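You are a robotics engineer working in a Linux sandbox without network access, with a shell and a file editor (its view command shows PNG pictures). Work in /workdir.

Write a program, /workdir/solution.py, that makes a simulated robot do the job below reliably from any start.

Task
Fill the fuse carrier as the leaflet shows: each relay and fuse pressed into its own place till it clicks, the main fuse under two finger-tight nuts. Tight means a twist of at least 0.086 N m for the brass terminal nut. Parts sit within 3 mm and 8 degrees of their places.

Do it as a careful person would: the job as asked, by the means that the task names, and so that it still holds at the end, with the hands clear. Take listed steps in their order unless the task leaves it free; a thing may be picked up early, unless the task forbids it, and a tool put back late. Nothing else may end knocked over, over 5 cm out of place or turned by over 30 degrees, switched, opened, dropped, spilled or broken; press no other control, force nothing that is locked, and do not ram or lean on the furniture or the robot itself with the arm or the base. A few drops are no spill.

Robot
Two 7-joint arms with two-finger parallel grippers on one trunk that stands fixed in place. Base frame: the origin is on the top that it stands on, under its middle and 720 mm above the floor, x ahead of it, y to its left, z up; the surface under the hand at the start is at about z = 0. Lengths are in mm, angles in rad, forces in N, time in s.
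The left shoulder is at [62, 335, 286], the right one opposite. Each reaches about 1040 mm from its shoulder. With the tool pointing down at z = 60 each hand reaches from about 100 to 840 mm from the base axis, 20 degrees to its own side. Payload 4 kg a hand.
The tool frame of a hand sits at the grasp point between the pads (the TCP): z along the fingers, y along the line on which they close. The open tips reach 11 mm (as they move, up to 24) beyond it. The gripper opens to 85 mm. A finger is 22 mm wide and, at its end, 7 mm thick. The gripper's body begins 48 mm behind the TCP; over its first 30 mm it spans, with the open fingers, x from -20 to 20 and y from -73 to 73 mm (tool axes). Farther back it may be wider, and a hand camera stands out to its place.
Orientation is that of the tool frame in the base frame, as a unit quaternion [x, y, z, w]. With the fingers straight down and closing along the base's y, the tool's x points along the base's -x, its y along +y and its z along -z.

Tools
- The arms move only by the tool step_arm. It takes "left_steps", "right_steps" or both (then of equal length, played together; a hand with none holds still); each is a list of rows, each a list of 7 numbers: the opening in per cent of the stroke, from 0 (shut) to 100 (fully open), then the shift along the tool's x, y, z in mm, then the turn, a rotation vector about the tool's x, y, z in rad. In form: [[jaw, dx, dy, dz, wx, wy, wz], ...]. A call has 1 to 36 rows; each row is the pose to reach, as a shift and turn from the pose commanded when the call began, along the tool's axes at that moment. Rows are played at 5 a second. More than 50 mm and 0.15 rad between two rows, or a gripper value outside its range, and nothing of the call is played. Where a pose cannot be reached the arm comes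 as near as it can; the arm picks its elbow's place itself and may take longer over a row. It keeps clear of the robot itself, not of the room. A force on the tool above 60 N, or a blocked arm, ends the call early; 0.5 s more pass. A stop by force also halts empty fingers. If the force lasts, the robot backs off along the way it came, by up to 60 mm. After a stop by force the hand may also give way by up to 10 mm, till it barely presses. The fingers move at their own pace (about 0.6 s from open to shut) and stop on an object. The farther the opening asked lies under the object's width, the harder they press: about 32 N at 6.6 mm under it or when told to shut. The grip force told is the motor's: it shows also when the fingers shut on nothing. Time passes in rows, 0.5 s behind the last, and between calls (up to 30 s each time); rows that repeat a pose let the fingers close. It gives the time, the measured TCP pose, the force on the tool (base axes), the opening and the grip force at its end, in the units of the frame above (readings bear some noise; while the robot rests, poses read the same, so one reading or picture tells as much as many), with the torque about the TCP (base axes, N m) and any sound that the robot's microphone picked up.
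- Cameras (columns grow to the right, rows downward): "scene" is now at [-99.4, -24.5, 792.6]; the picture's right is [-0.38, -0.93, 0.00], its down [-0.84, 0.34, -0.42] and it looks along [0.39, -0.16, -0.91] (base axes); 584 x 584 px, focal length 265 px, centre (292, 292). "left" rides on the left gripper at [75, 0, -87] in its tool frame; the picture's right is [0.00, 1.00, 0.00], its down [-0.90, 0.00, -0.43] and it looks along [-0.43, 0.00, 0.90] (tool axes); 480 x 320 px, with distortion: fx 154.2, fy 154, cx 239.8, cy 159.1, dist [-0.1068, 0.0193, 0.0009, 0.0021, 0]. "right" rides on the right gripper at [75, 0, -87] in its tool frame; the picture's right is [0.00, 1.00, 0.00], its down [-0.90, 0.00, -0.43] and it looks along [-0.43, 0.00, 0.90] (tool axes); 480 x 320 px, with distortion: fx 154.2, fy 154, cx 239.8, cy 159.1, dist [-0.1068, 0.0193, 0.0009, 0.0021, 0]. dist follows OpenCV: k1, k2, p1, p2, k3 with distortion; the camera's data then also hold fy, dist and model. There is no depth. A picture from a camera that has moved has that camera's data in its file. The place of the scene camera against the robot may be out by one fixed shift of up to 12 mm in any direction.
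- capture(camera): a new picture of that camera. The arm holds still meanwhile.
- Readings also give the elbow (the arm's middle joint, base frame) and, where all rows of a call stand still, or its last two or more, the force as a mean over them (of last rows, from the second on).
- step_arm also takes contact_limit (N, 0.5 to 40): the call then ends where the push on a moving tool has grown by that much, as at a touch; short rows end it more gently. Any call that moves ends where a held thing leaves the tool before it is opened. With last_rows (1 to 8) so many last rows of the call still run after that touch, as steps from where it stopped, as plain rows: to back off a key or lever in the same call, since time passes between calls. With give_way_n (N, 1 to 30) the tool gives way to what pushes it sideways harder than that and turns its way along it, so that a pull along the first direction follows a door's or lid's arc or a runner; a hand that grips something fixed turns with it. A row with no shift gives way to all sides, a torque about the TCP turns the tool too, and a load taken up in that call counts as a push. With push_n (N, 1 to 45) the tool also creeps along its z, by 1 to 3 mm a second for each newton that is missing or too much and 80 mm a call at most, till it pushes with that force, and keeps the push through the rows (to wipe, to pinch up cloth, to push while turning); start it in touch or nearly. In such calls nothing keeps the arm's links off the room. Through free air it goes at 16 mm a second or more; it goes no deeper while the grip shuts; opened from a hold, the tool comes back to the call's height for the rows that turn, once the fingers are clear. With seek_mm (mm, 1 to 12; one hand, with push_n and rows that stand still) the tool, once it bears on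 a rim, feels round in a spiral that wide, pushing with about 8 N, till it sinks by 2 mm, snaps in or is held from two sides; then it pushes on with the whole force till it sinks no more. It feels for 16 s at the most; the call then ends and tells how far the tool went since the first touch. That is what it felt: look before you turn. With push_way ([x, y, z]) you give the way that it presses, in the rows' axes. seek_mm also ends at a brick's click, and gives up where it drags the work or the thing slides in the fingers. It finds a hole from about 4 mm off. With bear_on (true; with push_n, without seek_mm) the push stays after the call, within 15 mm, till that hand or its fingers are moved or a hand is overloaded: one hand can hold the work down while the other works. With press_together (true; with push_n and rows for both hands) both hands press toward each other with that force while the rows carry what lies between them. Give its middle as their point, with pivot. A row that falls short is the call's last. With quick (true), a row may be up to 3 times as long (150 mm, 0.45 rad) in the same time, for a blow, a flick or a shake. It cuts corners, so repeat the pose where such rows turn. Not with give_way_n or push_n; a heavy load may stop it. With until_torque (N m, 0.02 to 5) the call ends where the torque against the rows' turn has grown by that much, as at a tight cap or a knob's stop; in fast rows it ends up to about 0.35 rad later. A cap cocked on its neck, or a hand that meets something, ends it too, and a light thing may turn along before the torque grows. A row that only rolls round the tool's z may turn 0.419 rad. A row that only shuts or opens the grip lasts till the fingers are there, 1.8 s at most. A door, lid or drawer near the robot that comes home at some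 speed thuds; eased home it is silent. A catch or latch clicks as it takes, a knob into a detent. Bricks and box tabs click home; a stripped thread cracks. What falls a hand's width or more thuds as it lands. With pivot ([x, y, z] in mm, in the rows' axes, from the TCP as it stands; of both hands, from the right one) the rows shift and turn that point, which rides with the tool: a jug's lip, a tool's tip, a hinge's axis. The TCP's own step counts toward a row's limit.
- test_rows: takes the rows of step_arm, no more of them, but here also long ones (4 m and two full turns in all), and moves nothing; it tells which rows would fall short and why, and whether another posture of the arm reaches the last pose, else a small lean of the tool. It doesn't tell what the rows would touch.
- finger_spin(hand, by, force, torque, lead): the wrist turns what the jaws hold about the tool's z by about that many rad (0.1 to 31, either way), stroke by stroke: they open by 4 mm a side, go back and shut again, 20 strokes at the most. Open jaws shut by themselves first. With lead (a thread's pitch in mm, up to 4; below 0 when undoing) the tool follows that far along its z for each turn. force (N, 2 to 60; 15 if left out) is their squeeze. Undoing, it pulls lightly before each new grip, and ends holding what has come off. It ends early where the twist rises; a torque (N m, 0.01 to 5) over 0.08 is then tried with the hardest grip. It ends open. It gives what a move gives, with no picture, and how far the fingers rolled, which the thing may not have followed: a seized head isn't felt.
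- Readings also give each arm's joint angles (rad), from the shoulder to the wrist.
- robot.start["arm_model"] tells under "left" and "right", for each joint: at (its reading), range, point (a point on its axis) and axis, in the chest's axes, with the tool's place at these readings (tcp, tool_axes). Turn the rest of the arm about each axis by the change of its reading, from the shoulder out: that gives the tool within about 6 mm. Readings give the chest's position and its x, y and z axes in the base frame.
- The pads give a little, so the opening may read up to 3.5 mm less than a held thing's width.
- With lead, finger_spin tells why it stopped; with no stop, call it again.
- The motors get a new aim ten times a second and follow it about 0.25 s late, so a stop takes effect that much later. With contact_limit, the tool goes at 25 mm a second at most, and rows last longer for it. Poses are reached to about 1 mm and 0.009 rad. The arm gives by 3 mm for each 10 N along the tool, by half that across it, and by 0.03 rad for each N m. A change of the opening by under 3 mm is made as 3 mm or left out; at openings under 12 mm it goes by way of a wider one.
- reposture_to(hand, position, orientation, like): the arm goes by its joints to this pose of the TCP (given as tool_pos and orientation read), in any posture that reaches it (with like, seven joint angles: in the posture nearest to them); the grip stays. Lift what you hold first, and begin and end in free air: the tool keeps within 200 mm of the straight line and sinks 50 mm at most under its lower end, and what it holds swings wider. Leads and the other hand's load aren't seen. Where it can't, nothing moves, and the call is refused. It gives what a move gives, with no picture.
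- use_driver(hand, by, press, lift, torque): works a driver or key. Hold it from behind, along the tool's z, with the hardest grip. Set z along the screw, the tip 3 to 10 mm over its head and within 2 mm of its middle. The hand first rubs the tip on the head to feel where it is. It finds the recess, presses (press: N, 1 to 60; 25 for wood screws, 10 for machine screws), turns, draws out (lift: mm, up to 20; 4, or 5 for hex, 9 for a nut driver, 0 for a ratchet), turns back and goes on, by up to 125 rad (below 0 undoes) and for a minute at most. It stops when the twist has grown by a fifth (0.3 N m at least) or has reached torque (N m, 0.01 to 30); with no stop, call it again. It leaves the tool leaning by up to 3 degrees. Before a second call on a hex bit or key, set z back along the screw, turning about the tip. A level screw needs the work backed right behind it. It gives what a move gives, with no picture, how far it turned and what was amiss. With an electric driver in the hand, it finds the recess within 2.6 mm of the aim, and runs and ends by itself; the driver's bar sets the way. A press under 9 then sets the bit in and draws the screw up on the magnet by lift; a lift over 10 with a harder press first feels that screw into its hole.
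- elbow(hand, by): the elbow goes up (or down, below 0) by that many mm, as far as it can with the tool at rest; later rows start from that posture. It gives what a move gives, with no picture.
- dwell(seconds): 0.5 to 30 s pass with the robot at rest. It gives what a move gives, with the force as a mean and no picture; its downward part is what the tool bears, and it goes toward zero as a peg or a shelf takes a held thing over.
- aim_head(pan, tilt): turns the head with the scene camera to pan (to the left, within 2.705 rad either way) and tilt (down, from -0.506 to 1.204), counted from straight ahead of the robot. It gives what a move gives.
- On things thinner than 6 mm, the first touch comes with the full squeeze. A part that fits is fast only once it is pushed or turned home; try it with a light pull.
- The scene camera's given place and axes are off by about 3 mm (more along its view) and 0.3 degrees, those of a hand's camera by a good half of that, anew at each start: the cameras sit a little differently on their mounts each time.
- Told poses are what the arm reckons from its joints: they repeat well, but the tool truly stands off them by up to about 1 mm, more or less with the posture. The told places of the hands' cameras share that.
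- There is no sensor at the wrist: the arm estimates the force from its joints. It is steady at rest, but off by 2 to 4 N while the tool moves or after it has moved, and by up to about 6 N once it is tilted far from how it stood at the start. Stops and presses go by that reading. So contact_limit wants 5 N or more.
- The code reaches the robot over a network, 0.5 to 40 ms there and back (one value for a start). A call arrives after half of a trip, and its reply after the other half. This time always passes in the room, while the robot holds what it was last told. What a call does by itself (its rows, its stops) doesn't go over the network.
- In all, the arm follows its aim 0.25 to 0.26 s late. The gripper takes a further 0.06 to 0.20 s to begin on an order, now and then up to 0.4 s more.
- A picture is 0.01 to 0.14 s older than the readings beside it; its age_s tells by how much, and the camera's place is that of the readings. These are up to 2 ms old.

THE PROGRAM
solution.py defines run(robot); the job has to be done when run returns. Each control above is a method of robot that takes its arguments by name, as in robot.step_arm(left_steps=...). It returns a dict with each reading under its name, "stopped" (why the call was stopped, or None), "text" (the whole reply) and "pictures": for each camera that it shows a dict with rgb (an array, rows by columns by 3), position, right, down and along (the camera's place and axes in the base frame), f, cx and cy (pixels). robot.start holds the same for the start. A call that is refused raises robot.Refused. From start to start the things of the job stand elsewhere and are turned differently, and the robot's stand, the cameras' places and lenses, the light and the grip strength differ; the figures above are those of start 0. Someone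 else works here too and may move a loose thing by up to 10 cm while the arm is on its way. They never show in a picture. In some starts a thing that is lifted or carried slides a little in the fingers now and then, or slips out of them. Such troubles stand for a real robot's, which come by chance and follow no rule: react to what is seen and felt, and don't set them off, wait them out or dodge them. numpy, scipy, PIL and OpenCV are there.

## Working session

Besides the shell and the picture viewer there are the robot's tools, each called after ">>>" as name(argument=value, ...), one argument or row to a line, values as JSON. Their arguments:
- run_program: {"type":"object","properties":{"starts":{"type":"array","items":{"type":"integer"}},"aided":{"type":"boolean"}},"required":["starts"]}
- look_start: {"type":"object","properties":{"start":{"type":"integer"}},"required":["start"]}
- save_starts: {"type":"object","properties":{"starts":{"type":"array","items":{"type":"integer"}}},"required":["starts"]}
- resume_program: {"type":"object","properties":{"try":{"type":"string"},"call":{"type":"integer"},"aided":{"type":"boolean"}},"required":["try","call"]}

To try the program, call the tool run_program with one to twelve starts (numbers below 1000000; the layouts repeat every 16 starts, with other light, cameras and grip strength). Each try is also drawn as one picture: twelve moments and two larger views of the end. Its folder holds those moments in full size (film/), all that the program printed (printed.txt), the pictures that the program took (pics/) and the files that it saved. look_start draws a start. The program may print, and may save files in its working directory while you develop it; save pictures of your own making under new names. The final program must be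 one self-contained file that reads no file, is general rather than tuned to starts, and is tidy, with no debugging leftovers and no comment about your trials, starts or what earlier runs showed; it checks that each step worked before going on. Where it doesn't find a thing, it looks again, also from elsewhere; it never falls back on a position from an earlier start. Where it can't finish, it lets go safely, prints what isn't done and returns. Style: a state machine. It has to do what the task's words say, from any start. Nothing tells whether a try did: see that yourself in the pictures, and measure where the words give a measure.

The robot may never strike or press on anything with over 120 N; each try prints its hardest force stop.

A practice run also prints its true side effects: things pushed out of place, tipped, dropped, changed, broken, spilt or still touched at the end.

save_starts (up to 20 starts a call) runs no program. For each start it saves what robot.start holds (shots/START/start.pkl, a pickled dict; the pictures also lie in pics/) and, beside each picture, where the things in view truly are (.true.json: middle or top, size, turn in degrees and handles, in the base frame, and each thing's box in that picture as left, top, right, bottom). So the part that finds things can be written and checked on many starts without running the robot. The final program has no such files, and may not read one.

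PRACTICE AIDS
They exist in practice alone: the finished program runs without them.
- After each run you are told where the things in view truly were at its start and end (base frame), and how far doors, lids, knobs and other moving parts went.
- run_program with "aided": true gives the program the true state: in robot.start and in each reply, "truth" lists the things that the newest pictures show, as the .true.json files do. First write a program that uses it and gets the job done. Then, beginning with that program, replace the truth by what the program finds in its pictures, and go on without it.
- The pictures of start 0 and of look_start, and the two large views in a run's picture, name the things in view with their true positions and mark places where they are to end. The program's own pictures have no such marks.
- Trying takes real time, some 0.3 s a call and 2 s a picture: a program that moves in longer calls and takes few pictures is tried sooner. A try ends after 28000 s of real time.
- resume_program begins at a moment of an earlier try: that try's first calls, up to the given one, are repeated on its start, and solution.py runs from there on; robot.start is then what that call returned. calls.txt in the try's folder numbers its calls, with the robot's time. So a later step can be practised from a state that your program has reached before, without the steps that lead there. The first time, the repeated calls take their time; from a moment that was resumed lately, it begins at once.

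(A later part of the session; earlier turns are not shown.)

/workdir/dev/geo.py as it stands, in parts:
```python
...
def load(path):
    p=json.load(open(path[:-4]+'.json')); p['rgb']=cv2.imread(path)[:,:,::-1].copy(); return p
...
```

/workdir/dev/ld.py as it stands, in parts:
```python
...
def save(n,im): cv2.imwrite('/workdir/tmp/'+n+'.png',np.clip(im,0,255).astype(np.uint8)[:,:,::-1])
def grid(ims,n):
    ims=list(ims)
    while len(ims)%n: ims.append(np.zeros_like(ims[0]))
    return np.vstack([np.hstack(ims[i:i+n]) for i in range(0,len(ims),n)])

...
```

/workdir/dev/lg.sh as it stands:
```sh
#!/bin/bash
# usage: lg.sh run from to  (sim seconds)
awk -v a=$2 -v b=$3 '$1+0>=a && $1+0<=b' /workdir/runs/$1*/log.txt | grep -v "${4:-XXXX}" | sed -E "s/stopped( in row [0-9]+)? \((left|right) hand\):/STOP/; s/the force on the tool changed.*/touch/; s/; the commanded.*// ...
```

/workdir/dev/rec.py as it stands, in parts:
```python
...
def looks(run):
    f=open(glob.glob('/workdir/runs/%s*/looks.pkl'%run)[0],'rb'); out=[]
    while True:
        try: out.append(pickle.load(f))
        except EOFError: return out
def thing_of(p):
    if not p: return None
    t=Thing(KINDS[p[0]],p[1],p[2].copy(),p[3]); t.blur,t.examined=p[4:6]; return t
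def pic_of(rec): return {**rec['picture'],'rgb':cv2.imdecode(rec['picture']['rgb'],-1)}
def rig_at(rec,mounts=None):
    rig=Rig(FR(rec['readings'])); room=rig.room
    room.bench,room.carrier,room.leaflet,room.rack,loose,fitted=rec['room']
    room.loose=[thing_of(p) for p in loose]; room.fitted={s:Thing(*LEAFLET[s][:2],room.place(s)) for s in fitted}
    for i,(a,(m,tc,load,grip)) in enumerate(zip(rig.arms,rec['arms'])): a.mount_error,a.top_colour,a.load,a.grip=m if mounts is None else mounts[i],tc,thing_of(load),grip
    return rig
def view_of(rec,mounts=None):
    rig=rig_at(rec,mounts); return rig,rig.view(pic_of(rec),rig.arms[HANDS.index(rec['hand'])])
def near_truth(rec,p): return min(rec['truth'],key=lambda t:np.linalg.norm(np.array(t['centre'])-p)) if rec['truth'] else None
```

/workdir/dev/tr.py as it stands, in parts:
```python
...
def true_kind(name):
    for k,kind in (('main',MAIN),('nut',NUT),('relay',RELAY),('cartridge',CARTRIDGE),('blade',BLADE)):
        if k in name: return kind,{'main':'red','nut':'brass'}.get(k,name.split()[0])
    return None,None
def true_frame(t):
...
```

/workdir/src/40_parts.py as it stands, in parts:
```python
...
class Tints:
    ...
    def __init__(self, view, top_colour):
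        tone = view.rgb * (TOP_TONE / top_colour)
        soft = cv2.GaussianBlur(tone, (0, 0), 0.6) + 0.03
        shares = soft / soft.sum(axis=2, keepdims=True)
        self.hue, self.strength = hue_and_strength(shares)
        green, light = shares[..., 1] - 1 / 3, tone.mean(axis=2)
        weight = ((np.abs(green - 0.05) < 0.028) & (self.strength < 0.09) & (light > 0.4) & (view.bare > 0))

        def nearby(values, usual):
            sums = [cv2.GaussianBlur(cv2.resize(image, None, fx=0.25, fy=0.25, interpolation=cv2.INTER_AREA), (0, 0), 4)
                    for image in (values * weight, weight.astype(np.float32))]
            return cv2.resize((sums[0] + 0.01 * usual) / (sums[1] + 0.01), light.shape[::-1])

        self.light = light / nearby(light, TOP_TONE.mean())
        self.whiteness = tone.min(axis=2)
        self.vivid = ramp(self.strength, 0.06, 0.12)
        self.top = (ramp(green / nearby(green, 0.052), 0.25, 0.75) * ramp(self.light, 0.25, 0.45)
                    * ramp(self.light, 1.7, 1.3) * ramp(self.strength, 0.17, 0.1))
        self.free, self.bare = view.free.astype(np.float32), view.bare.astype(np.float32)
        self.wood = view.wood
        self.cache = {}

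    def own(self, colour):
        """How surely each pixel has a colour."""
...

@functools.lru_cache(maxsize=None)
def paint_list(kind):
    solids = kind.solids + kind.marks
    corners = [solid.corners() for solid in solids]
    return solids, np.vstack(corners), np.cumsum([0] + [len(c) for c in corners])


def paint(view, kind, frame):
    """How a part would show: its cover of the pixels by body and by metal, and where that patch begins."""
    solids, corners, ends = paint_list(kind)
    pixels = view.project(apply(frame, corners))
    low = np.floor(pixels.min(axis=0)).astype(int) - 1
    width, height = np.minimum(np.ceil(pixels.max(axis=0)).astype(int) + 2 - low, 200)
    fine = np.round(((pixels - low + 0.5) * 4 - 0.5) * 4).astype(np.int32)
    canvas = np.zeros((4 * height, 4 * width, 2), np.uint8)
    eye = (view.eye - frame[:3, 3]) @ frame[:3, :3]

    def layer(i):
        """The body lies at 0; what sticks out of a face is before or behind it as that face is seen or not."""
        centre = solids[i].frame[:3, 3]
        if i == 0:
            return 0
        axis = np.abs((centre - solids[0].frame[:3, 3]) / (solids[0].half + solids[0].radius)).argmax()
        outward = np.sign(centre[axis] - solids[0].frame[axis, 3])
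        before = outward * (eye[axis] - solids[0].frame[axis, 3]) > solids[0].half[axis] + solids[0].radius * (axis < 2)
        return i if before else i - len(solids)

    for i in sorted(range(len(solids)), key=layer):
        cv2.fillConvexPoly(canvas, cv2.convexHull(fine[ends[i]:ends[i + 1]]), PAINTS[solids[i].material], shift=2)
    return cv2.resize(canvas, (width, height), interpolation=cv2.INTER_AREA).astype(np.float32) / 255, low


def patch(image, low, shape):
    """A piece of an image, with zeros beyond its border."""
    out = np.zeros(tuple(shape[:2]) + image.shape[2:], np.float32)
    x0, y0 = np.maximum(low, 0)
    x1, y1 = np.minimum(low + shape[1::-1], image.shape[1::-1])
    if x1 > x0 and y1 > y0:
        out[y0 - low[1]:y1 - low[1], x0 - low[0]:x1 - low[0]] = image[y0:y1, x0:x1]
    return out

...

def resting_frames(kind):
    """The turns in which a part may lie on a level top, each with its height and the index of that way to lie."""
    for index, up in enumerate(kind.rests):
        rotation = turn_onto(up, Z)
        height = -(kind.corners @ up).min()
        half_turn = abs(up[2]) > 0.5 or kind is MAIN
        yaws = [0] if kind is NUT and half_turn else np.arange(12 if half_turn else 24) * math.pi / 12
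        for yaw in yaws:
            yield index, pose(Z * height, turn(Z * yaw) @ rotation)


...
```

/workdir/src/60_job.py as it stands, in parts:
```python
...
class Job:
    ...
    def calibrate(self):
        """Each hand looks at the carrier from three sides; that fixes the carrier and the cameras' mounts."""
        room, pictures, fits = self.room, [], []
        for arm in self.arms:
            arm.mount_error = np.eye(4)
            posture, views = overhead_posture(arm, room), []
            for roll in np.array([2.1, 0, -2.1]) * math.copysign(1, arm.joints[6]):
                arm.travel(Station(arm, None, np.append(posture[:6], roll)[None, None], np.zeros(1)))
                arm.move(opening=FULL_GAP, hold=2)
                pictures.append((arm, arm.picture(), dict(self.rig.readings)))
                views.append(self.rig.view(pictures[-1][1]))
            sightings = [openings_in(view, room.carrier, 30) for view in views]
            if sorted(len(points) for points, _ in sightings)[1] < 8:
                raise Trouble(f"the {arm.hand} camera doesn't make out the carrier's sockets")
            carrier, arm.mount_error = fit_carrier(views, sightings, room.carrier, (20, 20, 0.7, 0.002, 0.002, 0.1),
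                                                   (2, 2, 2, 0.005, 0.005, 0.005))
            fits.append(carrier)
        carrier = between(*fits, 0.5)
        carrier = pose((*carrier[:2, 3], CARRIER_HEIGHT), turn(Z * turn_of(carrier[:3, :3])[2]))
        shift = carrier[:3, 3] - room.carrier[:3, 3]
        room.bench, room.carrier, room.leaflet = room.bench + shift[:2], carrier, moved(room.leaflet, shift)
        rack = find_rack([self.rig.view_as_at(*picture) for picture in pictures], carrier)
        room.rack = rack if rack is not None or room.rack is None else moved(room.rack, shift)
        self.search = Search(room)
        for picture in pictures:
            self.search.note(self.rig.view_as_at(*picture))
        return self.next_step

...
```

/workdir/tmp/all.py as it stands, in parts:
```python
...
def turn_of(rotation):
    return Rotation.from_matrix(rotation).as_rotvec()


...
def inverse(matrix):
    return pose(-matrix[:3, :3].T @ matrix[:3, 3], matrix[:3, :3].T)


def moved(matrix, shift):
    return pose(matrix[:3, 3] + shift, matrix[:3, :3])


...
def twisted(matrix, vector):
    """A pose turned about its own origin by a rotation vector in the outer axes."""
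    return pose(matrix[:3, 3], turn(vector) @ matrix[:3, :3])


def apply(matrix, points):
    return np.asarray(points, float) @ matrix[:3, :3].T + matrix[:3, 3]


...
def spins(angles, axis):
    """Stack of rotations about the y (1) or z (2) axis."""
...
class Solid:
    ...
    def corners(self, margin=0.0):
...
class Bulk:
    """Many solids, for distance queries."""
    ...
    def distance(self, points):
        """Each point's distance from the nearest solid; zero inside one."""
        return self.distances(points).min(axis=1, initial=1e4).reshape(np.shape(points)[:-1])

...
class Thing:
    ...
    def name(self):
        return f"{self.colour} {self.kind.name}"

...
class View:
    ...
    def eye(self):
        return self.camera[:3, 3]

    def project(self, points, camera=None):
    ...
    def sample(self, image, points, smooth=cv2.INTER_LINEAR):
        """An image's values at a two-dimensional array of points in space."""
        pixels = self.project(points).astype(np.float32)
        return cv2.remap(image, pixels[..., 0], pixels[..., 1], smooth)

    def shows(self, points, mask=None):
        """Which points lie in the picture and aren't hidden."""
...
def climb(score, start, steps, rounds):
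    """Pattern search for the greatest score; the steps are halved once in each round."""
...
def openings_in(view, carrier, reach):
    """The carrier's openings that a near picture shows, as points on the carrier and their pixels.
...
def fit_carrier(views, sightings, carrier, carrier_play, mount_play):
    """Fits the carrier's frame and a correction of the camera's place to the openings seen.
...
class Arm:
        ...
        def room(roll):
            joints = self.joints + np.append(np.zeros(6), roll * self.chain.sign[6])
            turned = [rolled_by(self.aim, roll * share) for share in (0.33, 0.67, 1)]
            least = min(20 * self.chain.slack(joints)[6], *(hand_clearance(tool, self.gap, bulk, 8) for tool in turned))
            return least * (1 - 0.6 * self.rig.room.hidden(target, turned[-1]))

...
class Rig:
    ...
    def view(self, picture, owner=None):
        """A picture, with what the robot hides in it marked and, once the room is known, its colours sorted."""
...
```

View /workdir/tmp/a.png

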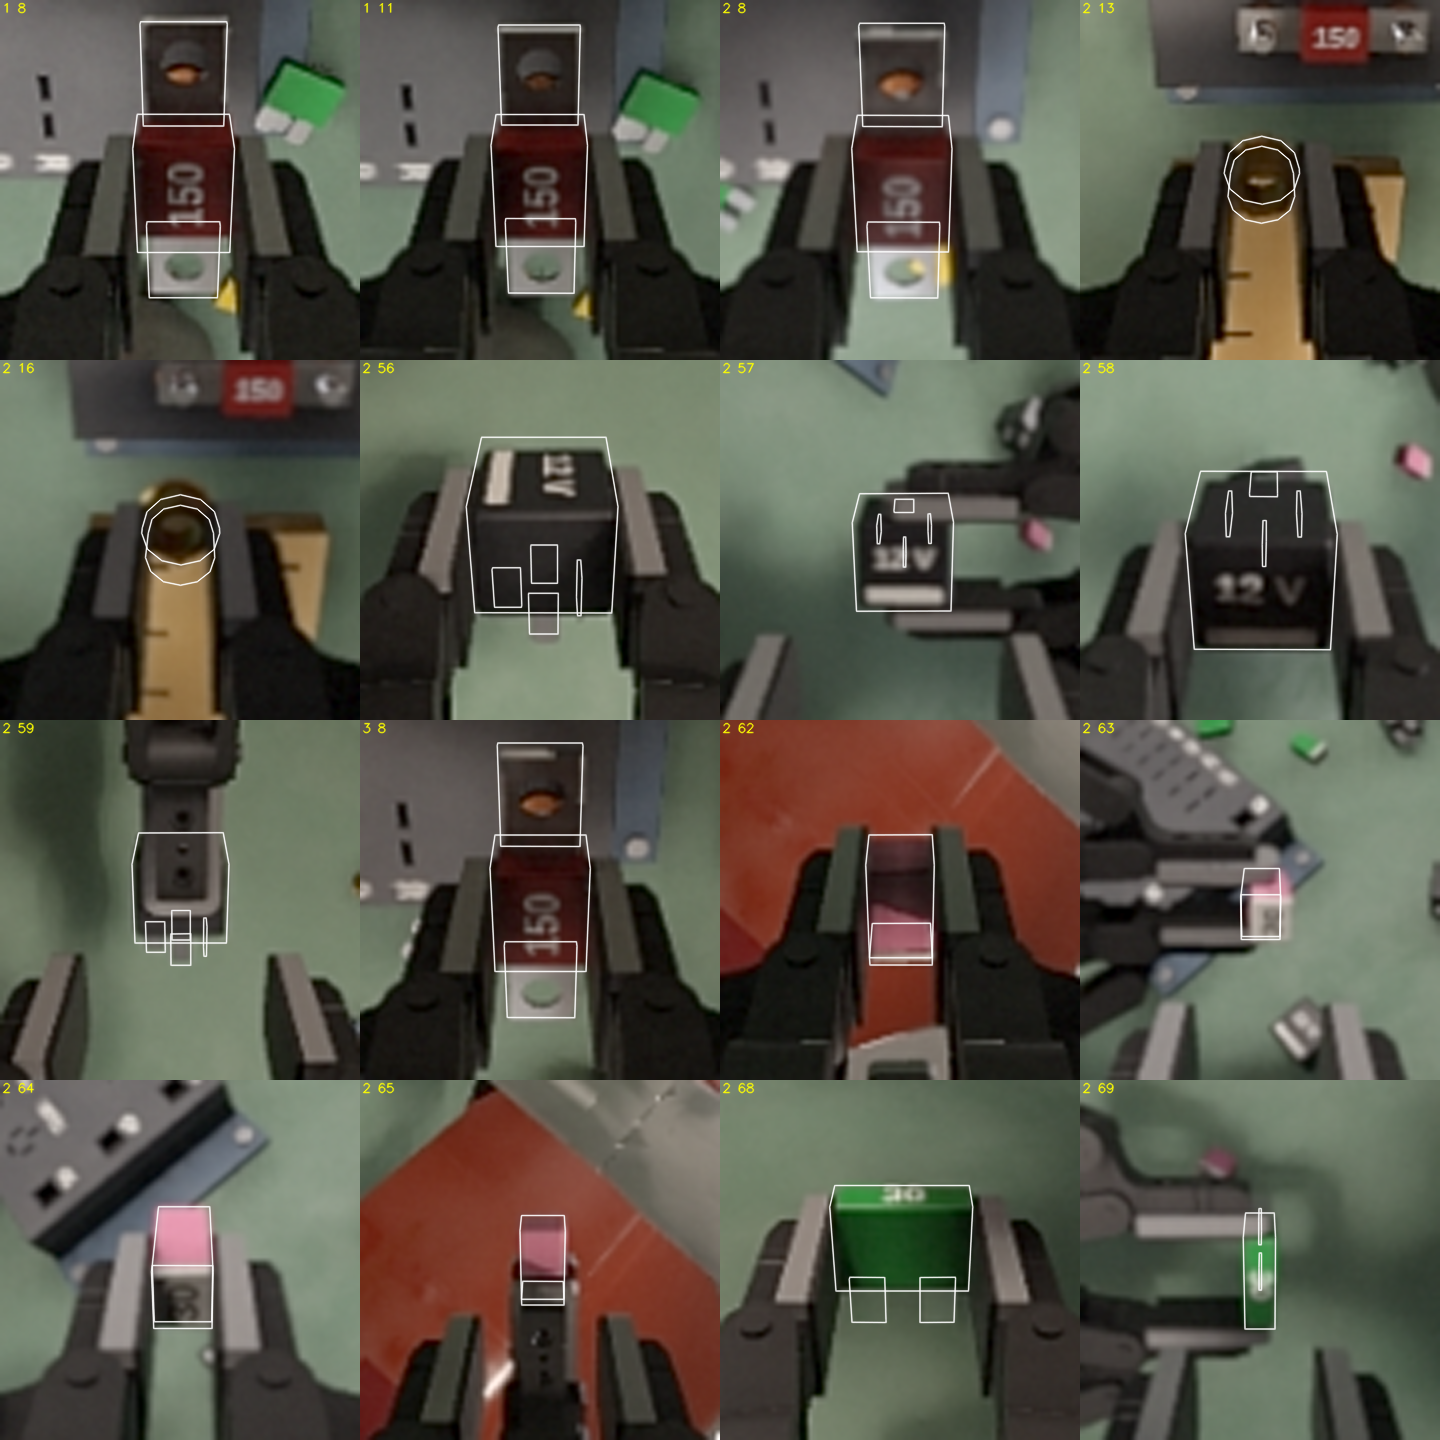

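```bash
cd /workdir; grep -h " carrier \[" runs/011_start*/log.txt | grep "\[[0-9]*, " | cut -c1-140; cat > dev/v2.py <<'E'
exec(open('/workdir/dev/rec.py').read())
L=looks('011_start1'); ims=[]
print(set(t['name'] for r in L for t in r['truth']))
for n in (0,1,3,5):
    rig=rig_at(L[n]); v=rig.view(pic_of(L[n])); pts,px=openings_in(v,rig.room.carrier,30)
    im=cv2.resize(255*(v.rgb/255)**0.7,None,fx=2,fy=2,interpolation=cv2.INTER_CUBIC).clip(0,255).astype(np.uint8)
    im[cv2.resize(v.free,None,fx=2,fy=2,interpolation=0)==0]//=2
    for p in px: cv2.circle(im,tuple(((p+.5)*2-.5).round().astype(int).tolist()),3,(255,0,0),1)
    ims.append(im[:520,120:840])
save('a',grid(ims,2))
E
python3 dev/v2.py
```

```text
  20.5   carrier [9, 13, 13] [222.9  76.4  41.7] yaw 0.13 mount [ 2.   1.4 -4.4] [-0.  0. -0.] []
  42.1   carrier [8, 10, 0] [223.3  75.1  42.3] yaw 0.07 mount [-1.1 -1.7  2.7] [0.1 0.  0. ] []
  19.8   carrier [12, 13, 11] [272.7 -73.2  42.1] yaw 0.07 mount [ 2.  -0.1  0.4] [-0.1 -0.  -0. ] []
  42.3   carrier [9, 0, 14] [272.5 -74.6  41.7] yaw 0.11 mount [ 1.7  1.2 -4.3] [-0.1  0.1  0. ] []
  21.7   carrier [14, 15, 8] [272.7 126.3  42.1] yaw 0.02 mount [0.8 0.2 1.7] [-0.1  0.1  0. ] []
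  43.4   carrier [0, 12, 15] [272.8 125.6  42.1] yaw -0.02 mount [ 0.2 -0.3  0.4] [0.  0.1 0. ] []
  19.6   carrier [15, 15, 10] [ 272.8 -274.1   42.2] yaw 0.20 mount [-0.1  1.   3.9] [-0.1  0.3  0.1] []
  41.9   carrier [16, 0, 9] [ 273.2 -274.2   41.9] yaw 0.13 mount [-0.4  1.5  0.1] [-0.3 -0.   0. ] []
{'yellow blade fuse', 'green cartridge fuse', 'main fuse', 'green blade fuse', 'grey relay', 'blue blade fuse', 'yellow cartridge fuse', 'black relay', 'blue relay', 'orange blade fuse', 'red blade fuse', 'brass terminal nut', 'pink cartridge fuse'}
```

View /workdir/tmp/a.png

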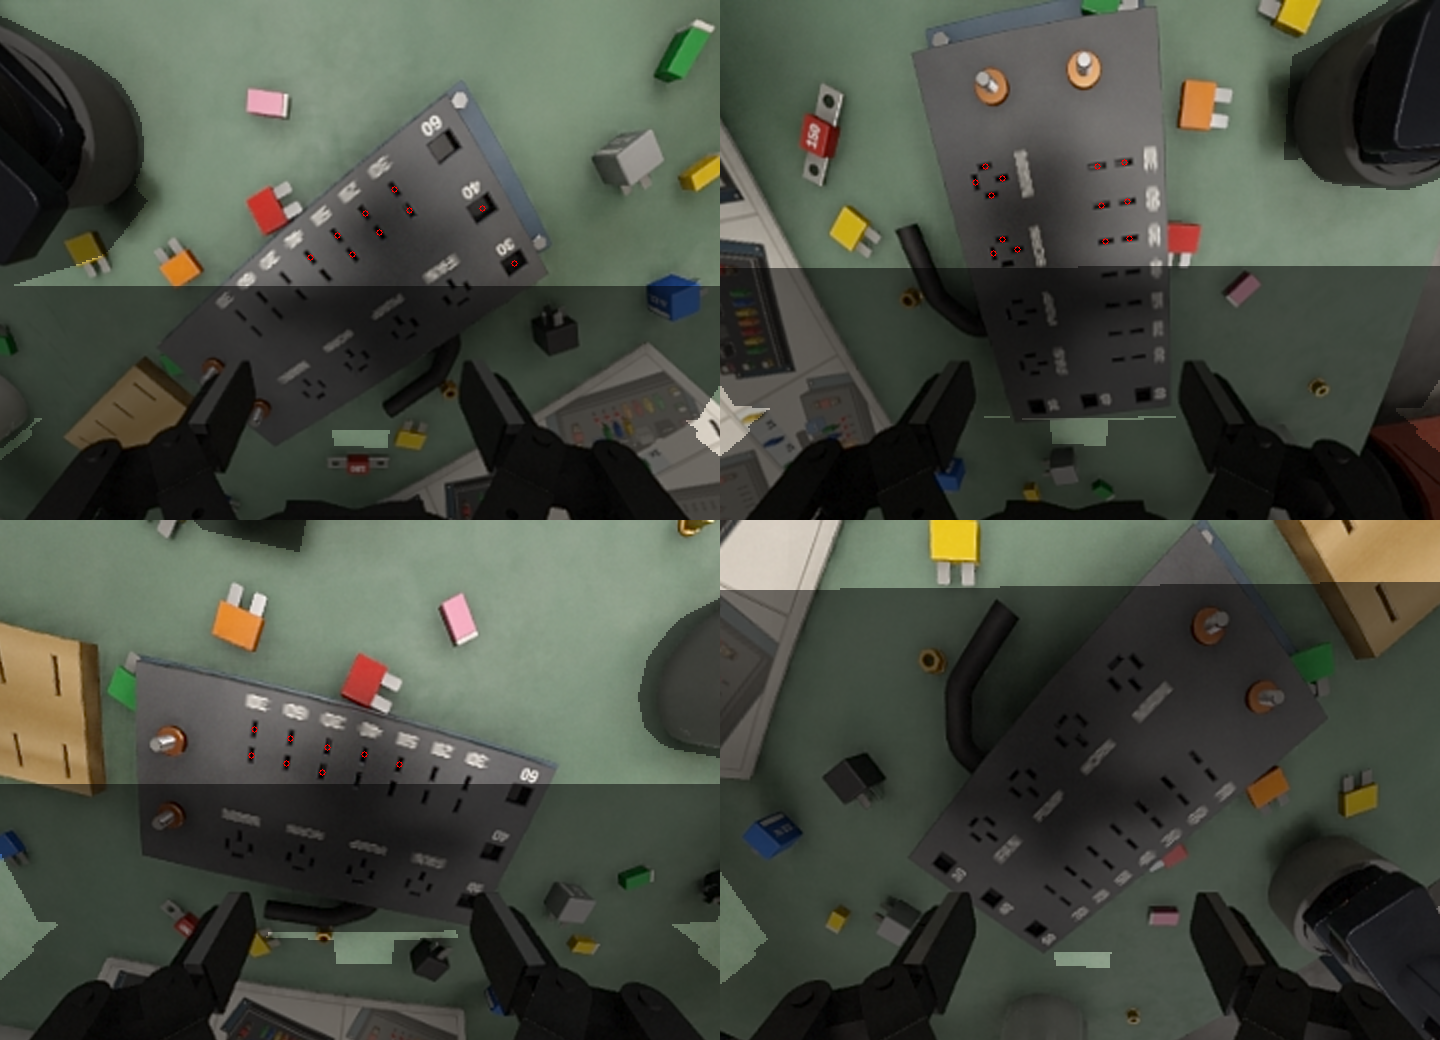

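```bash
cd /workdir; dev/lg.sh 011_start2 195.3 209 "grasp w\|+ new\|- gone"; echo; W=260 dev/lg.sh 011_start1 700 760 "grasp w\|+ new\|- gone" | tail -22; grep -h "finger" runs/011_start*/log.txt | grep "#" | cut -c1-60,130-330 | sed -n '1p;4p;12p'
```

```text
 196.7 #94 s l 4 [247.1 -180.6 99. ] gap 13.2 F [-0.3 1.9 0. ] j7 -2.44
 196.7 STATE run_down step 1 left cpu 14
 198.8 #95 s l 13 cl6 [247.3 -182.4 91.4] gap 12.4 F [1.1 -1.1 -0.6] j7 -2.44 STOP touch
 200.8 #96 finger l 0 by: 2.4, lead: 1.25, torque: 0.16 [249.1 -180.5 92.6] gap 0.0 F [3.2 1.4 -1.3] j7 -2.43 fingers rolled: 0.0 strokes: 0 stopped: the grip shut on nothing
 201.7 #97 s l 2 [248. -181. 91.9] gap 24.0 F [2.3 0.8 -0.1] j7 -2.44
 201.7 STATE tighten step 1 cpu 14
 206.4 #98 s l 21 cl5 [248. -181.3 81.1] gap 24.0 F [1.8 -0.1 2.1] j7 -2.44
 206.4 TROUBLE the fingers dont feel the main fuse
 206.4 STATE recover step 1 cpu 14
 207.3 #99 s l 2 [247.9 -180.9 102.7] gap 24.0 F [1.5 2.8 -0.5] j7 -2.45
 208.6 #100 s l 4 [247.7 -181.5 171.6] gap 24.0 F [0.2 0.4 -1.4] j7 -2.49
 208.6 STATE find brass nut for (-25, -108) step 1 cpu 14
 208.6 STATE inspect step 1 cpu 14

 722.9 #245 s r 2 [-10.4 244.2 103.4] gap 30.8 F [0.5 -2.9 0.8] j7 -0.74
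 726.4 #246 s r 13 cl8 [-11.2 244.6 33.4] gap 30.8 F [0.5 -3. 2.4] j7 -0.83
 727.9 #247 s r 3 [-11.2 244.6 33.3] gap 13.2 F [0.4 -3.1 2.3] j7 -0.83
 729.2 #248 s r 4 [-11. 244.4 103. ] gap 13.2 F [0.1 -2.4 0.9] j7 -0.74
 729.2 STATE carry step 1 right cpu 18
 729.2 STATE park step 1 right cpu 18
 731.9 #249 R r 0 [111.4 89.8 183.3] gap 13.2 F [-0.6 -1.3 0.4] j7 -1.27
 734.6 #250 R r 0 [378.6 -148.6 100.2] gap 13.2 F [-0.1 -2.7 0.2] j7 -1.94
 738.2 #251 s r 13 cl6 [378. -148. 33.4] gap 13.2 F [-0.3 -1.5 1.3] j7 -2.09 STOP touch
 739.7 #252 s r 3 [378. -148. 33.4] gap 28.8 F [-0.1 -1.6 0.5] j7 -2.09
 741.0 #253 s r 4 [378.6 -148.3 100.7] gap 28.8 F [1.8 -1.5 -0.4] j7 -1.95
 741.0 STATE inspect step 1 cpu 18
 744.1 #254 R r 0 [309.2 -522.9 375.9] gap 28.8 F [0.4 -1.5 0.5] j7 -1.92
 748.1 #255 R l 0 [379.7 -150. 100.8] gap 23.2 F [-1.1 0.5 -0.2] j7 -0.04
 749.2 #256 s l 3 [379.9 -149.7 101.3] gap 23.2 F [-1.1 0.7 0.1] j7 -0.04
 749.2 #257 look 23 left
 751.6 #258 s l 9 [379.4 -149.5 101.2] gap 23.2 F [1.5 0.4 -1. ] j7 0.55
 751.6 #259 look 24 left
 751.6 examine brass nut [379.6 -149.6 8.6] -> brass nut m0.89 at [381. -151.8 7.5] z[-0.09, 0.07, 0.99] | err [1. -0.8 1.5] yaw 50.0 tilt 0
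 751.6 STATE pick step 1 cpu 19
 751.6 STATE report step 1 cpu 19
 751.6 END cpu 19
 396.3     #160 finger l 0 {'by': 2.4, 'lead': 1.25, 'torqueers rolled: 2.409 strokes: 2
 435.3     #166 finger l 0 {'by': 2.4, 'lead': 1.25, 'torqueers rolled: 2.409 strokes: 2
 538.9     #182 finger l 0 {'by': 2.4, 'lead': 1.25, 'torqueers rolled: 2.409 strokes: 2
```

```bash
cd /workdir; grep -l "rolled: 2.409" runs/011_start*/log.txt; dev/lg.sh 011_start1 372 440 "grasp w\|+ new\|- gone" | head -30;  dev/lg.sh 011_start1 530 690 "grasp w\|+ new\|- gone" | head -30
```

```text
runs/011_start1/log.txt
runs/011_start3/log.txt
 372.8 #150 R l 0 [360.3 96.7 101.9] gap 30.8 F [0.9 0. -3.2] j7 -1.50
 373.8 #151 s l 2 [360.4 96.7 101.8] gap 30.8 F [1. 0.1 -3.2] j7 -1.50
 377.3 #152 s l 13 cl8 [360.5 96.5 31.7] gap 30.8 F [0.8 0. -2.8] j7 -1.79
 378.6 #153 s l 3 [360.5 96.5 32.1] gap 12.8 F [0.5 0.4 -1.7] j7 -1.79
 379.9 #154 s l 4 [360.7 96.4 102.3] gap 12.8 F [1. -0.3 -0.8] j7 -1.51
 379.9 STATE carry step 1 left cpu 15
 379.9 STATE line_up step 1 left cpu 15
 384.1 #155 R l 0 [197.9 -30.9 169.9] gap 12.8 F [0.5 -0.1 -0.1] j7 -0.33
 385.2 #156 s l 3 [198. -30.9 169.9] gap 12.8 F [0.7 -0.3 0. ] j7 -0.33
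 385.2 #157 look 20 left
 385.2 grip moved [0.2 0. 0.4] turned [0. -0. -0.] brass nut m0.93 at [197.9 -31.6 147. ] z[0.0, 0.0, 1.0] | err [-0.1 -1.6 3. ] yaw 120.0 tilt 8 x[0.01, -1.0, 0.0]
 385.2 carrier [4] [222.5 76.4 42. ] yaw 0.02 mount [0. 0. 0.] [0. 0. 0.] []
 386.6 #158 s l 4 [196.9 -30.3 96.7] gap 12.8 F [-0.1 -0.8 1.4] j7 -0.45
 386.6 STATE run_down step 1 left cpu 15
 388.3 #159 s l 13 cl6 [197.5 -31.5 89.8] gap 12.8 F [1.9 -2.6 1.8] j7 -0.47 STOP touch
 396.3 #160 finger l 0 by: 2.4, lead: 1.25, torque: 0.16 [197.8 -28.8 89. ] gap 20.0 F [-2. -1.5 -0.3] j7 1.77 fingers rolled: 2.409 strokes: 2
 400.8 #161 s l 20 [197. -31.9 89.4] gap 23.2 F [-1. 0.9 0.7] j7 -0.19
 409.3 #162 finger l 0 by: 2.4, lead: 1.25, torque: 0.16 [197.1 -30.3 89. ] gap 22.0 F [1. -1.1 1. ] j7 1.86 fingers rolled: 2.409 strokes: 2
 413.8 #163 s l 20 [196.9 -30.8 88.8] gap 22.0 F [0.3 -0.8 -1. ] j7 -0.06
 422.3 #164 finger l 0 by: 2.4, lead: 1.25, torque: 0.16 [197.6 -31.2 88.4] gap 22.0 F [0.5 -0.8 -1.1] j7 1.89 fingers rolled: 2.409 strokes: 2
 426.9 #165 s l 20 [197.2 -31.4 88.5] gap 22.0 F [1.4 0.6 0.1] j7 0.01
 435.3 #166 finger l 0 by: 2.4, lead: 1.25, torque: 0.16 [197.6 -31.1 88. ] gap 22.0 F [-0.7 -0.5 -0.5] j7 1.92 fingers rolled: 2.409 strokes: 2
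 439.8 #167 s l 20 [197.8 -30.8 87.8] gap 22.0 F [-0.2 0.9 -2.2] j7 0.03
 530.5 #181 s l 20 [197.5 -31.3 84.2] gap 22.0 F [-0.2 0.6 -0.1] j7 0.04
 538.9 #182 finger l 0 by: 2.4, lead: 1.25, torque: 0.16 [197.7 -31.3 83.6] gap 22.0 F [0.7 -1.7 -1.1] j7 1.92 fingers rolled: 2.409 strokes: 2
 543.5 #183 s l 20 [197. -30.5 83.9] gap 22.0 F [-2.1 1.4 -2.2] j7 0.04
 543.5 STATE tighten step 1 cpu 15
 546.9 #184 s l 21 cl5 [197. -30.6 76.5] gap 22.0 F [-1. 0. -0.2] j7 0.03 STOP touch
 548.0 #185 s l 3 [198.1 -31.4 77.7] gap 22.0 F [0.1 -0.6 -1. ] j7 0.03
 549.1 #186 s l 3 [196.7 -31.1 77.4] gap 22.0 F [0.8 -1.2 -1. ] j7 0.03
 550.3 #187 s l 3 [196.7 -31.1 77.3] gap 22.0 F [0.7 -1.1 -1.1] j7 0.03
 558.7 #188 finger l 0 by: 2.4, lead: 0.02, torque: 0.16 [197.1 -30.4 78.6] gap 21.2 F [-3. -0.7 -2.1] j7 1.90 fingers rolled: 2.409 strokes: 2
 560.1 #189 s l 2 [197.2 -30.4 80.4] gap 24.0 F [0.8 0.9 -2.6] j7 1.91
 564.7 #190 s l 20 [197.2 -31.4 79.2] gap 24.0 F [-0.7 -1.2 1. ] j7 0.04
 565.8 #191 s l 3 [197.4 -31.2 78.1] gap 24.0 F [-0.4 -0.3 1.9] j7 0.04
 566.9 #192 s l 3 [197.3 -31.1 77.1] gap 24.0 F [1.5 -1.8 -0.7] j7 0.03
 575.5 #193 finger l 0 by: 2.4, lead: 0.02, torque: 0.16 [197.5 -30.9 79.1] gap 22.0 F [0.3 -1. -1.3] j7 1.91 fingers rolled: 2.409 strokes: 2
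 576.4 #194 s l 2 [197.4 -30.6 80.6] gap 22.0 F [0.2 -1. -2. ] j7 1.91
 580.9 #195 s l 20 [197.3 -30.9 78.8] gap 22.0 F [0. 2.1 0. ] j7 0.04
 582.0 #196 s l 3 [197.2 -30.7 76.5] gap 22.0 F [-0.8 0. 2.4] j7 0.04
 583.2 #197 s l 3 [197.4 -31.6 78.2] gap 22.0 F [-0.6 -0.4 -1.8] j7 0.04
 584.3 #198 s l 3 [197.1 -30.4 77. ] gap 22.0 F [0.2 0.9 -1.1] j7 0.04
 592.7 #199 finger l 0 by: 2.4, lead: 0.02, torque: 0.16 [198.4 -31.5 77.8] gap 22.0 F [-1.4 1.1 -1.1] j7 1.92 fingers rolled: 2.409 strokes: 2
 593.7 #200 s l 2 [198.5 -31.5 80. ] gap 22.0 F [-1.9 0.9 -0.1] j7 1.92
 598.2 #201 s l 20 [197. -31. 79.4] gap 22.0 F [-0.5 2.5 -2.1] j7 0.03
 599.3 #202 s l 3 [196.9 -31.3 77.9] gap 22.0 F [-0.7 -0.9 -0.8] j7 0.03
 600.5 #203 s l 3 [197.8 -31.2 76.5] gap 22.0 F [-0.6 2. -1.2] j7 0.03
 601.6 #204 s l 3 [196.9 -31.4 77.7] gap 22.0 F [-0.7 0.9 -0.5] j7 0.03
 610.0 #205 finger l 0 by: 2.4, lead: 0.02, torque: 0.16 [197.8 -31.2 78.2] gap 22.0 F [-1.1 -0.5 -1.7] j7 1.91 fingers rolled: 2.409 strokes: 2
 611.0 #206 s l 2 [197.4 -30.7 79.8] gap 22.0 F [-0.3 -1.1 -2.6] j7 1.91
 615.5 #207 s l 20 [197.2 -30.3 79.4] gap 22.0 F [0.7 -0.7 0.5] j7 0.03
 616.6 #208 s l 3 [197.3 -30.3 77.4] gap 22.0 F [-1.3 -1.5 -0.4] j7 0.02
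 617.7 #209 s l 3 [197.7 -31.5 77.1] gap 22.0 F [-0.7 0.7 -0.4] j7 0.03
```

```bash
cd /workdir; sed -i 's/views.append(self.rig.view(pictures\[-1\]\[1\]))/views.append(self.rig.view(pictures[-1][1], arm))/' src/60_job.py; cat >> dev/rec.py <<'E'
def recalibrated(L):
    mounts=[]; fits=[]
    for k in (0,3):
        views=[view_of(r,[np.eye(4)]*2)[1] for r in L[k:k+3]]; c=L[k]['room'][1]
        s=[openings_in(v,c,30) for v in views]
        c,m=fit_carrier(views,s,c,(20,20,0.7,0.002,0.002,0.1),(2,2,3,0.005,0.005,0.005)); mounts.append(m); fits.append((c,views,s))
    return mounts,fits
E
cat > dev/v3.py <<'E'
exec(open('/workdir/dev/rec.py').read())
for s in '1234':
    L=looks('011_start'+s); mounts,fits=recalibrated(L)
    for m,(c,views,ss) in zip(mounts,fits):
        res=np.concatenate([v.project(apply(c,p),v.camera@m)-px for v,(p,px) in zip(views,ss)])
        print(s,[len(p) for p,_ in ss],c[:3,3],np.degrees(turn_of(c[:3,:3])).round(2).tolist(),m[:3,3],np.degrees(turn_of(m[:3,:3])).round(2).tolist(),'rms %.2f'%res.std())
    out=[]
    for r in L:
        rig=rig_at(r); h=[a for a in rig.arms if a.load]
        if h and r['truth']:
            t=near_truth(r,h[0].load.middle); out.append('%d %s %s %s t%s'%(r['n'],h[0].hand[0],h[0].load.kind.name[:4],apply(inverse(h[0].tool),t['centre']).round().astype(int).tolist(),t['tilt']))
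    print(' | '.join(out))
E
python3 dev/v3.py
```

```text
1 [32, 33, 33] [222.9  76.3  41.8] [0.0, -0.01, 0.19] [ 0.9  1.7 -4.6] [0.03, 0.32, 0.03] rms 0.15
1 [32, 31, 32] [223.2  75.2  42.2] [-0.06, -0.01, -0.03] [-0.6 -1.6  2.9] [0.15, -0.07, -0.0] rms 0.17
8 r main [1, 0, 22] t0 | 11 l main [0, 0, 20] t0 | 12 l main [0, 0, 21] t7 | 13 l main [0, 0, 20] t5 | 14 l main [0, 0, 20] t4 | 15 l main [0, 0, 20] t3 | 16 l main [0, 0, 19] t2 | 17 l main [0, 0, 20] t4 | 20 l nut [-1, 0, 26] t8
2 [33, 32, 33] [272.8 -73.1  42. ] [0.11, 0.01, 0.03] [1.6 0.1 0.3] [-0.07, 0.1, 0.01] rms 0.21
2 [33, 33, 32] [272.6 -74.5  41.9] [-0.05, 0.04, 0.02] [ 1.1  1.1 -4.3] [-0.16, 0.28, 0.13] rms 0.19
8 l main [0, 0, 20] t3 | 13 r nut [-1, 0, 26] t6 | 16 l nut [1, 0, 27] t8 | 33 r nut [-12, -1, 20] t40 | 34 r nut [-12, -1, 20] t40 | 35 r nut [-11, -1, 22] t60 | 36 r nut [-11, -1, 22] t60 | 43 r nut [-14, -1, 20] t71 | 44 r nut [-14, -1, 20] t71 | 45 l nut [1, 0, 24] t69 | 46 l nut [1, 0, 24] t69 | 47 l nut [1, -1, 24] t2 | 48 l nut [1, -1, 24] t0 | 49 l nut [-1, 1, 25] t0 | 56 r rela [-8, -1, 17] t55 | 57 r rela [-8, -1, 17] t55 | 58 l rela [0, 0, 27] t55 | 59 l rela [0, 0, 27] t55 | 62 r cart [-10, -1, 22] t56 | 63 r cart [-10, -1, 22] t56 | 64 l cart [-1, -1, 28] t55 | 65 l cart [-1, -1, 28] t55 | 68 r blad [-6, 1, 20] t11 | 69 r blad [-6, 1, 20] t11 | 70 l blad [-1, -1, 27] t4 | 71 l blad [-1, -1, 27] t4 | 72 l blad [0, -1, 27] t1
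3 [33, 32, 32] [272.7 126.3  42.1] [-0.02, 0.01, -0.01] [ 1.  -0.1  1.5] [-0.17, 0.06, -0.01] rms 0.19
3 [32, 33, 32] [272.8 125.5  42. ] [0.01, -0.01, -0.1] [ 0.6 -0.5  0.4] [-0.04, 0.06, 0.0] rms 0.19
8 r main [-2, 0, 22] t0 | 11 l main [-1, 0, 22] t0 | 14 l main [-2, 0, 23] t0 | 17 l main [-1, 0, 21] t5 | 18 l main [0, -1, 21] t5 | 19 l main [1, 0, 22] t1 | 22 r main [1, 0, 23] t0 | 25 l main [-1, 0, 21] t0 | 28 l main [2, 0, 24] t0 | 29 l main [2, 0, 24] t4 | 30 l main [1, 0, 23] t2 | 39 r nut [0, -1, 25] t6 | 43 r nut [0, -1, 23] t10 | 46 l nut [-1, 0, 25] t5 | 47 l nut [-2, 1, 26] t5
4 [31, 32, 30] [ 272.7 -274.1   42.1] [-0.1, 0.09, 0.17] [0.1 0.4 3.5] [-0.32, 0.24, 0.09] rms 0.20
4 [33, 33, 33] [ 273.1 -274.2   41.9] [-0.21, 0.02, 0.04] [-0.3  2.2  0.4] [-0.13, -0.02, -0.01] rms 0.15
10 r main [-1, 0, 24] t3 | 11 r main [-1, 0, 22] t1 | 18 r main [16, 0, 24] t0 | 19 r main [16, 0, 24] t4 | 20 r main [15, 0, 23] t1 | 26 r main [-2, 0, 21] t2
```

```bash
cd /workdir; python3 - <<'E'
p='src/40_parts.py'; s=open(p).read()
s=s.replace('''        self.wood = view.wood
''','''        self.wood = view.wood
        root = cv2.GaussianBlur(np.sqrt(tone + 0.02), (0, 0), 0.5)
        self.slopes = [cv2.Sobel(root, -1, *way, ksize=1) / 2 for way in ((1, 0), (0, 1))]
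''')
s=s.replace('''def resting_frames(kind):''','''@functools.lru_cache(maxsize=None)
def edge_list(kind):
    """Points on a part's edges, with the edges' directions and the normals of the faces that meet there."""
    rows = []
    for solid in kind.solids + kind.marks:
        centre, half = solid.frame[:3, 3], solid.half
        if solid.radius:
            for out, side in itertools.product(spins(np.arange(18) * math.pi / 9, 2)[:, 0], (Z, -Z)):
                inward = -1 if solid.material == "hole" else 1
                rows.append((centre + solid.radius * out + half * side, np.cross(Z, out), inward * out, side))
            continue
        for axis, one, two in itertools.product(range(3), (1, -1), (1, -1)):
            along, a, b = np.roll(np.eye(3), -axis, axis=0) * [[1], [one], [two]]
            count = int(half[axis] / (1.3 if half.min() > 2 else 2.2))
            rows += [(centre + half * (a + b + along * (2 * k + 1 - count) / count), along, a, b) for k in range(count)]
    return np.array(rows).transpose(1, 0, 2)


def edge_gauge(views, kind, frame):
    """A function that tells, for frames near a given one, how sharply the views show a part's edges (0 to 1)."""
    points, ways, ones, twos = edge_list(kind)
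    body, probes = Bulk(kind.solids), []
    for view in views:
        sight = apply(inverse(frame), view.eye) - points
        sight /= np.linalg.norm(sight, axis=1, keepdims=True)
        seen = np.maximum((sight * ones).sum(axis=1), (sight * twos).sum(axis=1)) > 0.03
        seen &= (body.distance(points + np.array([1, 3, 6, 10, 15, 22])[:, None, None] * sight) > 0).all(axis=0)
        seen &= view.shows(apply(frame, points))
        run = view.project(apply(frame, points + ways)) - view.project(apply(frame, points))
        if seen.any():
            probes.append((view, points[seen], (run / (np.linalg.norm(run, axis=1, keepdims=True) + 0.05))[seen]))

    def sharpness(trial):
        values = []
        for view, local, run in probes:
            across, down = (view.sample(slope, apply(trial, local)[None], cv2.INTER_CUBIC)[0] for slope in view.tints.slopes)
            step = np.linalg.norm(across * run[:, 1:] - down * run[:, :1], axis=1)
            values.append(step / (step + EDGE_G0))
        return float(np.concatenate(values).mean()) if values else 0.0

    return sharpness
EDGE_G0=0.12

def resting_frames(kind):''')
open(p,'w').write(s)
E
cat > dev/mkset.py <<'E'
# collects inspect pairs and held looks of some runs, with fresh calibration
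exec(open('/workdir/dev/rec.py').read())
import sys
pairs,held=[],[]
for run in sorted(sum((glob.glob('/workdir/runs/%s_start*'%r) for r in sys.argv[1:]),[])):
    name=run.split('/')[-1]; f=open(run+'/looks.pkl','rb'); L=[]
    while True:
        try: L.append(pickle.load(f))
        except EOFError: break
    if not L or not L[-1]['truth'] and not L[-2]['truth']: continue
    mounts,_=recalibrated(L); i=6
    for r in L: r['mounts']=mounts; r['run']=name
    while i<len(L):
        r=L[i]; two=i+1<len(L) and L[i+1]['state']==r['state']
        if r['state']=='inspect' and two: pairs.append((r,L[i+1])); i+=1
        elif r['state']=='hand_over' and two: held.append((r,L[i+1])); i+=1
        elif any(a[2] for a in r['arms']): held.append((r,))
        i+=1
pickle.dump((pairs,held),open('/workdir/tmp/set.pkl','wb')); print(len(pairs),len(held))
E
python3 dev/mkset.py 011
cat > dev/v4.py <<'E'
exec(open('/workdir/dev/rec.py').read())
pairs,held=pickle.load(open('/workdir/tmp/set.pkl','rb'))
rows=[]
for a,b in pairs:
    rig,v0=view_of(a,a['mounts']); v1=view_of(b,a['mounts'])[1]; th=thing_of(a['thing']); t=near_truth(a,th.middle)
    kind,col=true_kind(t['name']); 
    if np.linalg.norm(th.middle-t['centre'])>25: continue
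    f0=true_frame(t); f0[2,3]=-(f0[2,:3]@kind.corners.T).min()
    rng=np.random.default_rng(1); f0=twisted(moved(f0,rng.normal(0,0.6,3)*(1,1,0)),Z*rng.normal(0,0.04))
    g=edge_gauge([v0,v1],kind,f0); ray=f0[:3,3]-(v0.eye+v1.eye)/2; ray/=ray[2]
    def fa(v): v=np.pad(v,(0,6-len(v))); return twisted(moved(f0,(v[0],v[1],0)+ray*v[3]),(v[4],v[5],v[2]))
    b3,s3=climb(lambda v:g(fa(v)),np.zeros(3),(0.8,0.8,0.06),3)
    b6,s6=climb(lambda v:g(fa(v)),np.pad(b3,(0,3)),(0.5,0.5,0.04,2,0.1,0.1),3)
    e3=fa(b3)[:3,3]-t['centre']; e6=fa(b6)[:3,3]-t['centre']
    print(a['run'][-1],a['n'],t['name'][:14].ljust(14),t['tilt'],'3:',e3[:2],'%.2f'%s3,'6:',e6,np.degrees(b6[4:]).round(),'%.2f'%s6)
E
python3 dev/v4.py | awk 'NR%2==0' | head -34
```

```text
63 47
1 9 main fuse      0 3: [-0.6  0.7] 0.69 6: [-1.2  0.9 -2. ] [-1.  0.] 0.69
1 21 brass terminal 0 3: [ 0.2 -0.9] 0.55 6: [ 0.5 -0.4 -1.5] [ 0. -3.] 0.55
2 6 main fuse      0 3: [-0.6  0.7] 0.59 6: [-0.9  0.6 -2. ] [-1.  6.] 0.60
2 11 brass terminal 0 3: [-0.8  0.7] 0.46 6: [-0.9  0.7 -0.5] [0. 3.] 0.46
2 17 brass terminal 0 3: [-1.2  0.3] 0.56 6: [-0.9  1.1  2. ] [-4. -1.] 0.57
2 21 brass terminal 0 3: [-0.4  1.3] 0.46 6: [-0.5  1.1 -1.5] [-3. -1.] 0.47
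2 29 brass terminal 96 3: [0.2 3.3] 0.50 6: [ 0.6  3.4 -2. ] [23.  4.] 0.55
2 37 brass terminal 96 3: [-1.2  0.5] 0.51 6: [-0.4  0.5  0. ] [ 3. -7.] 0.52
2 41 brass terminal 96 3: [-0.2  1.3] 0.53 6: [ 0.2  0.3 -1. ] [  3. -29.] 0.58
2 52 black relay    90 3: [ 0.  -0.3] 0.40 6: [-0.1  1.3 -3.5] [1. 0.] 0.41
2 60 pink cartridge 90 3: [ 0.6 -0.7] 0.55 6: [ 0.1 -0.4 -1.5] [ 0. -1.] 0.56
3 6 main fuse      0 3: [-0.6  0.7] 0.62 6: [-0.7  0.4 -0. ] [ 0. -1.] 0.62
3 12 main fuse      0 3: [0.8 1.1] 0.63 6: [ 0.6  1.  -1.5] [-1. -9.] 0.64
3 20 main fuse      0 3: [-1.   1.1] 0.63 6: [-1.   1.2 -1. ] [6. 1.] 0.64
3 26 main fuse      0 3: [0.6 0.7] 0.60 6: [0.2 0.9 0.5] [-1. -3.] 0.61
3 33 brass terminal 0 3: [-0.2 -0.7] 0.58 6: [-0.1 -0.4 -0. ] [6. 0.] 0.58
3 41 brass terminal 0 3: [ 0.6 -0.5] 0.52 6: [ 1.2 -0.1  0.5] [-3. 14.] 0.55
3 48 brass terminal 0 3: [ 0.2 -0.1] 0.54 6: [0.2 0.1 1.5] [-6.  3.] 0.55
4 14 main fuse      0 3: [ 0.6 -0.5] 0.60 6: [ 0.5 -0.3 -1.5] [1. 0.] 0.61
4 21 main fuse      0 3: [ 0.8 -0.9] 0.62 6: [ 0.7 -0.9 -0.5] [0. 0.] 0.62
4 27 brass terminal 0 3: [-0.8 -0.5] 0.52 6: [-0.6 -0.3  0.5] [-1.  0.] 0.52
4 31 brass terminal 0 3: [-1.  -0.3] 0.48 6: [-0.6 -0.6  1.5] [1. 4.] 0.48
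4 35 brass terminal 0 3: [ 0.2 -0.1] 0.43 6: [-0.1 -0.5  1.5] [9. 0.] 0.45
4 39 brass terminal 0 3: [-0.2  0.1] 0.43 6: [-0.2 -0.1  0.5] [ 6. -3.] 0.44
4 43 brass terminal 0 3: [0.2 0.1] 0.43 6: [0.4 0.1 0.5] [ 0. -9.] 0.44
4 47 brass terminal 0 3: [ 0.6 -0.5] 0.47 6: [ 2.4 -0.3  5.5] [6. 3.] 0.49
4 51 brass terminal 0 3: [ 0.2 -0.3] 0.56 6: [ 0.1 -0.5  2. ] [-1. -3.] 0.56
4 61 brass terminal 0 3: [ 0.6 -0.3] 0.52 6: [0.9 0.5 1.5] [0. 0.] 0.52
4 65 brass terminal 0 3: [0.4 0.1] 0.53 6: [0.9 0.  1. ] [3. 3.] 0.53
4 69 brass terminal 0 3: [1.  0.7] 0.46 6: [0.8 0.3 1.5] [ 7. -1.] 0.47
```

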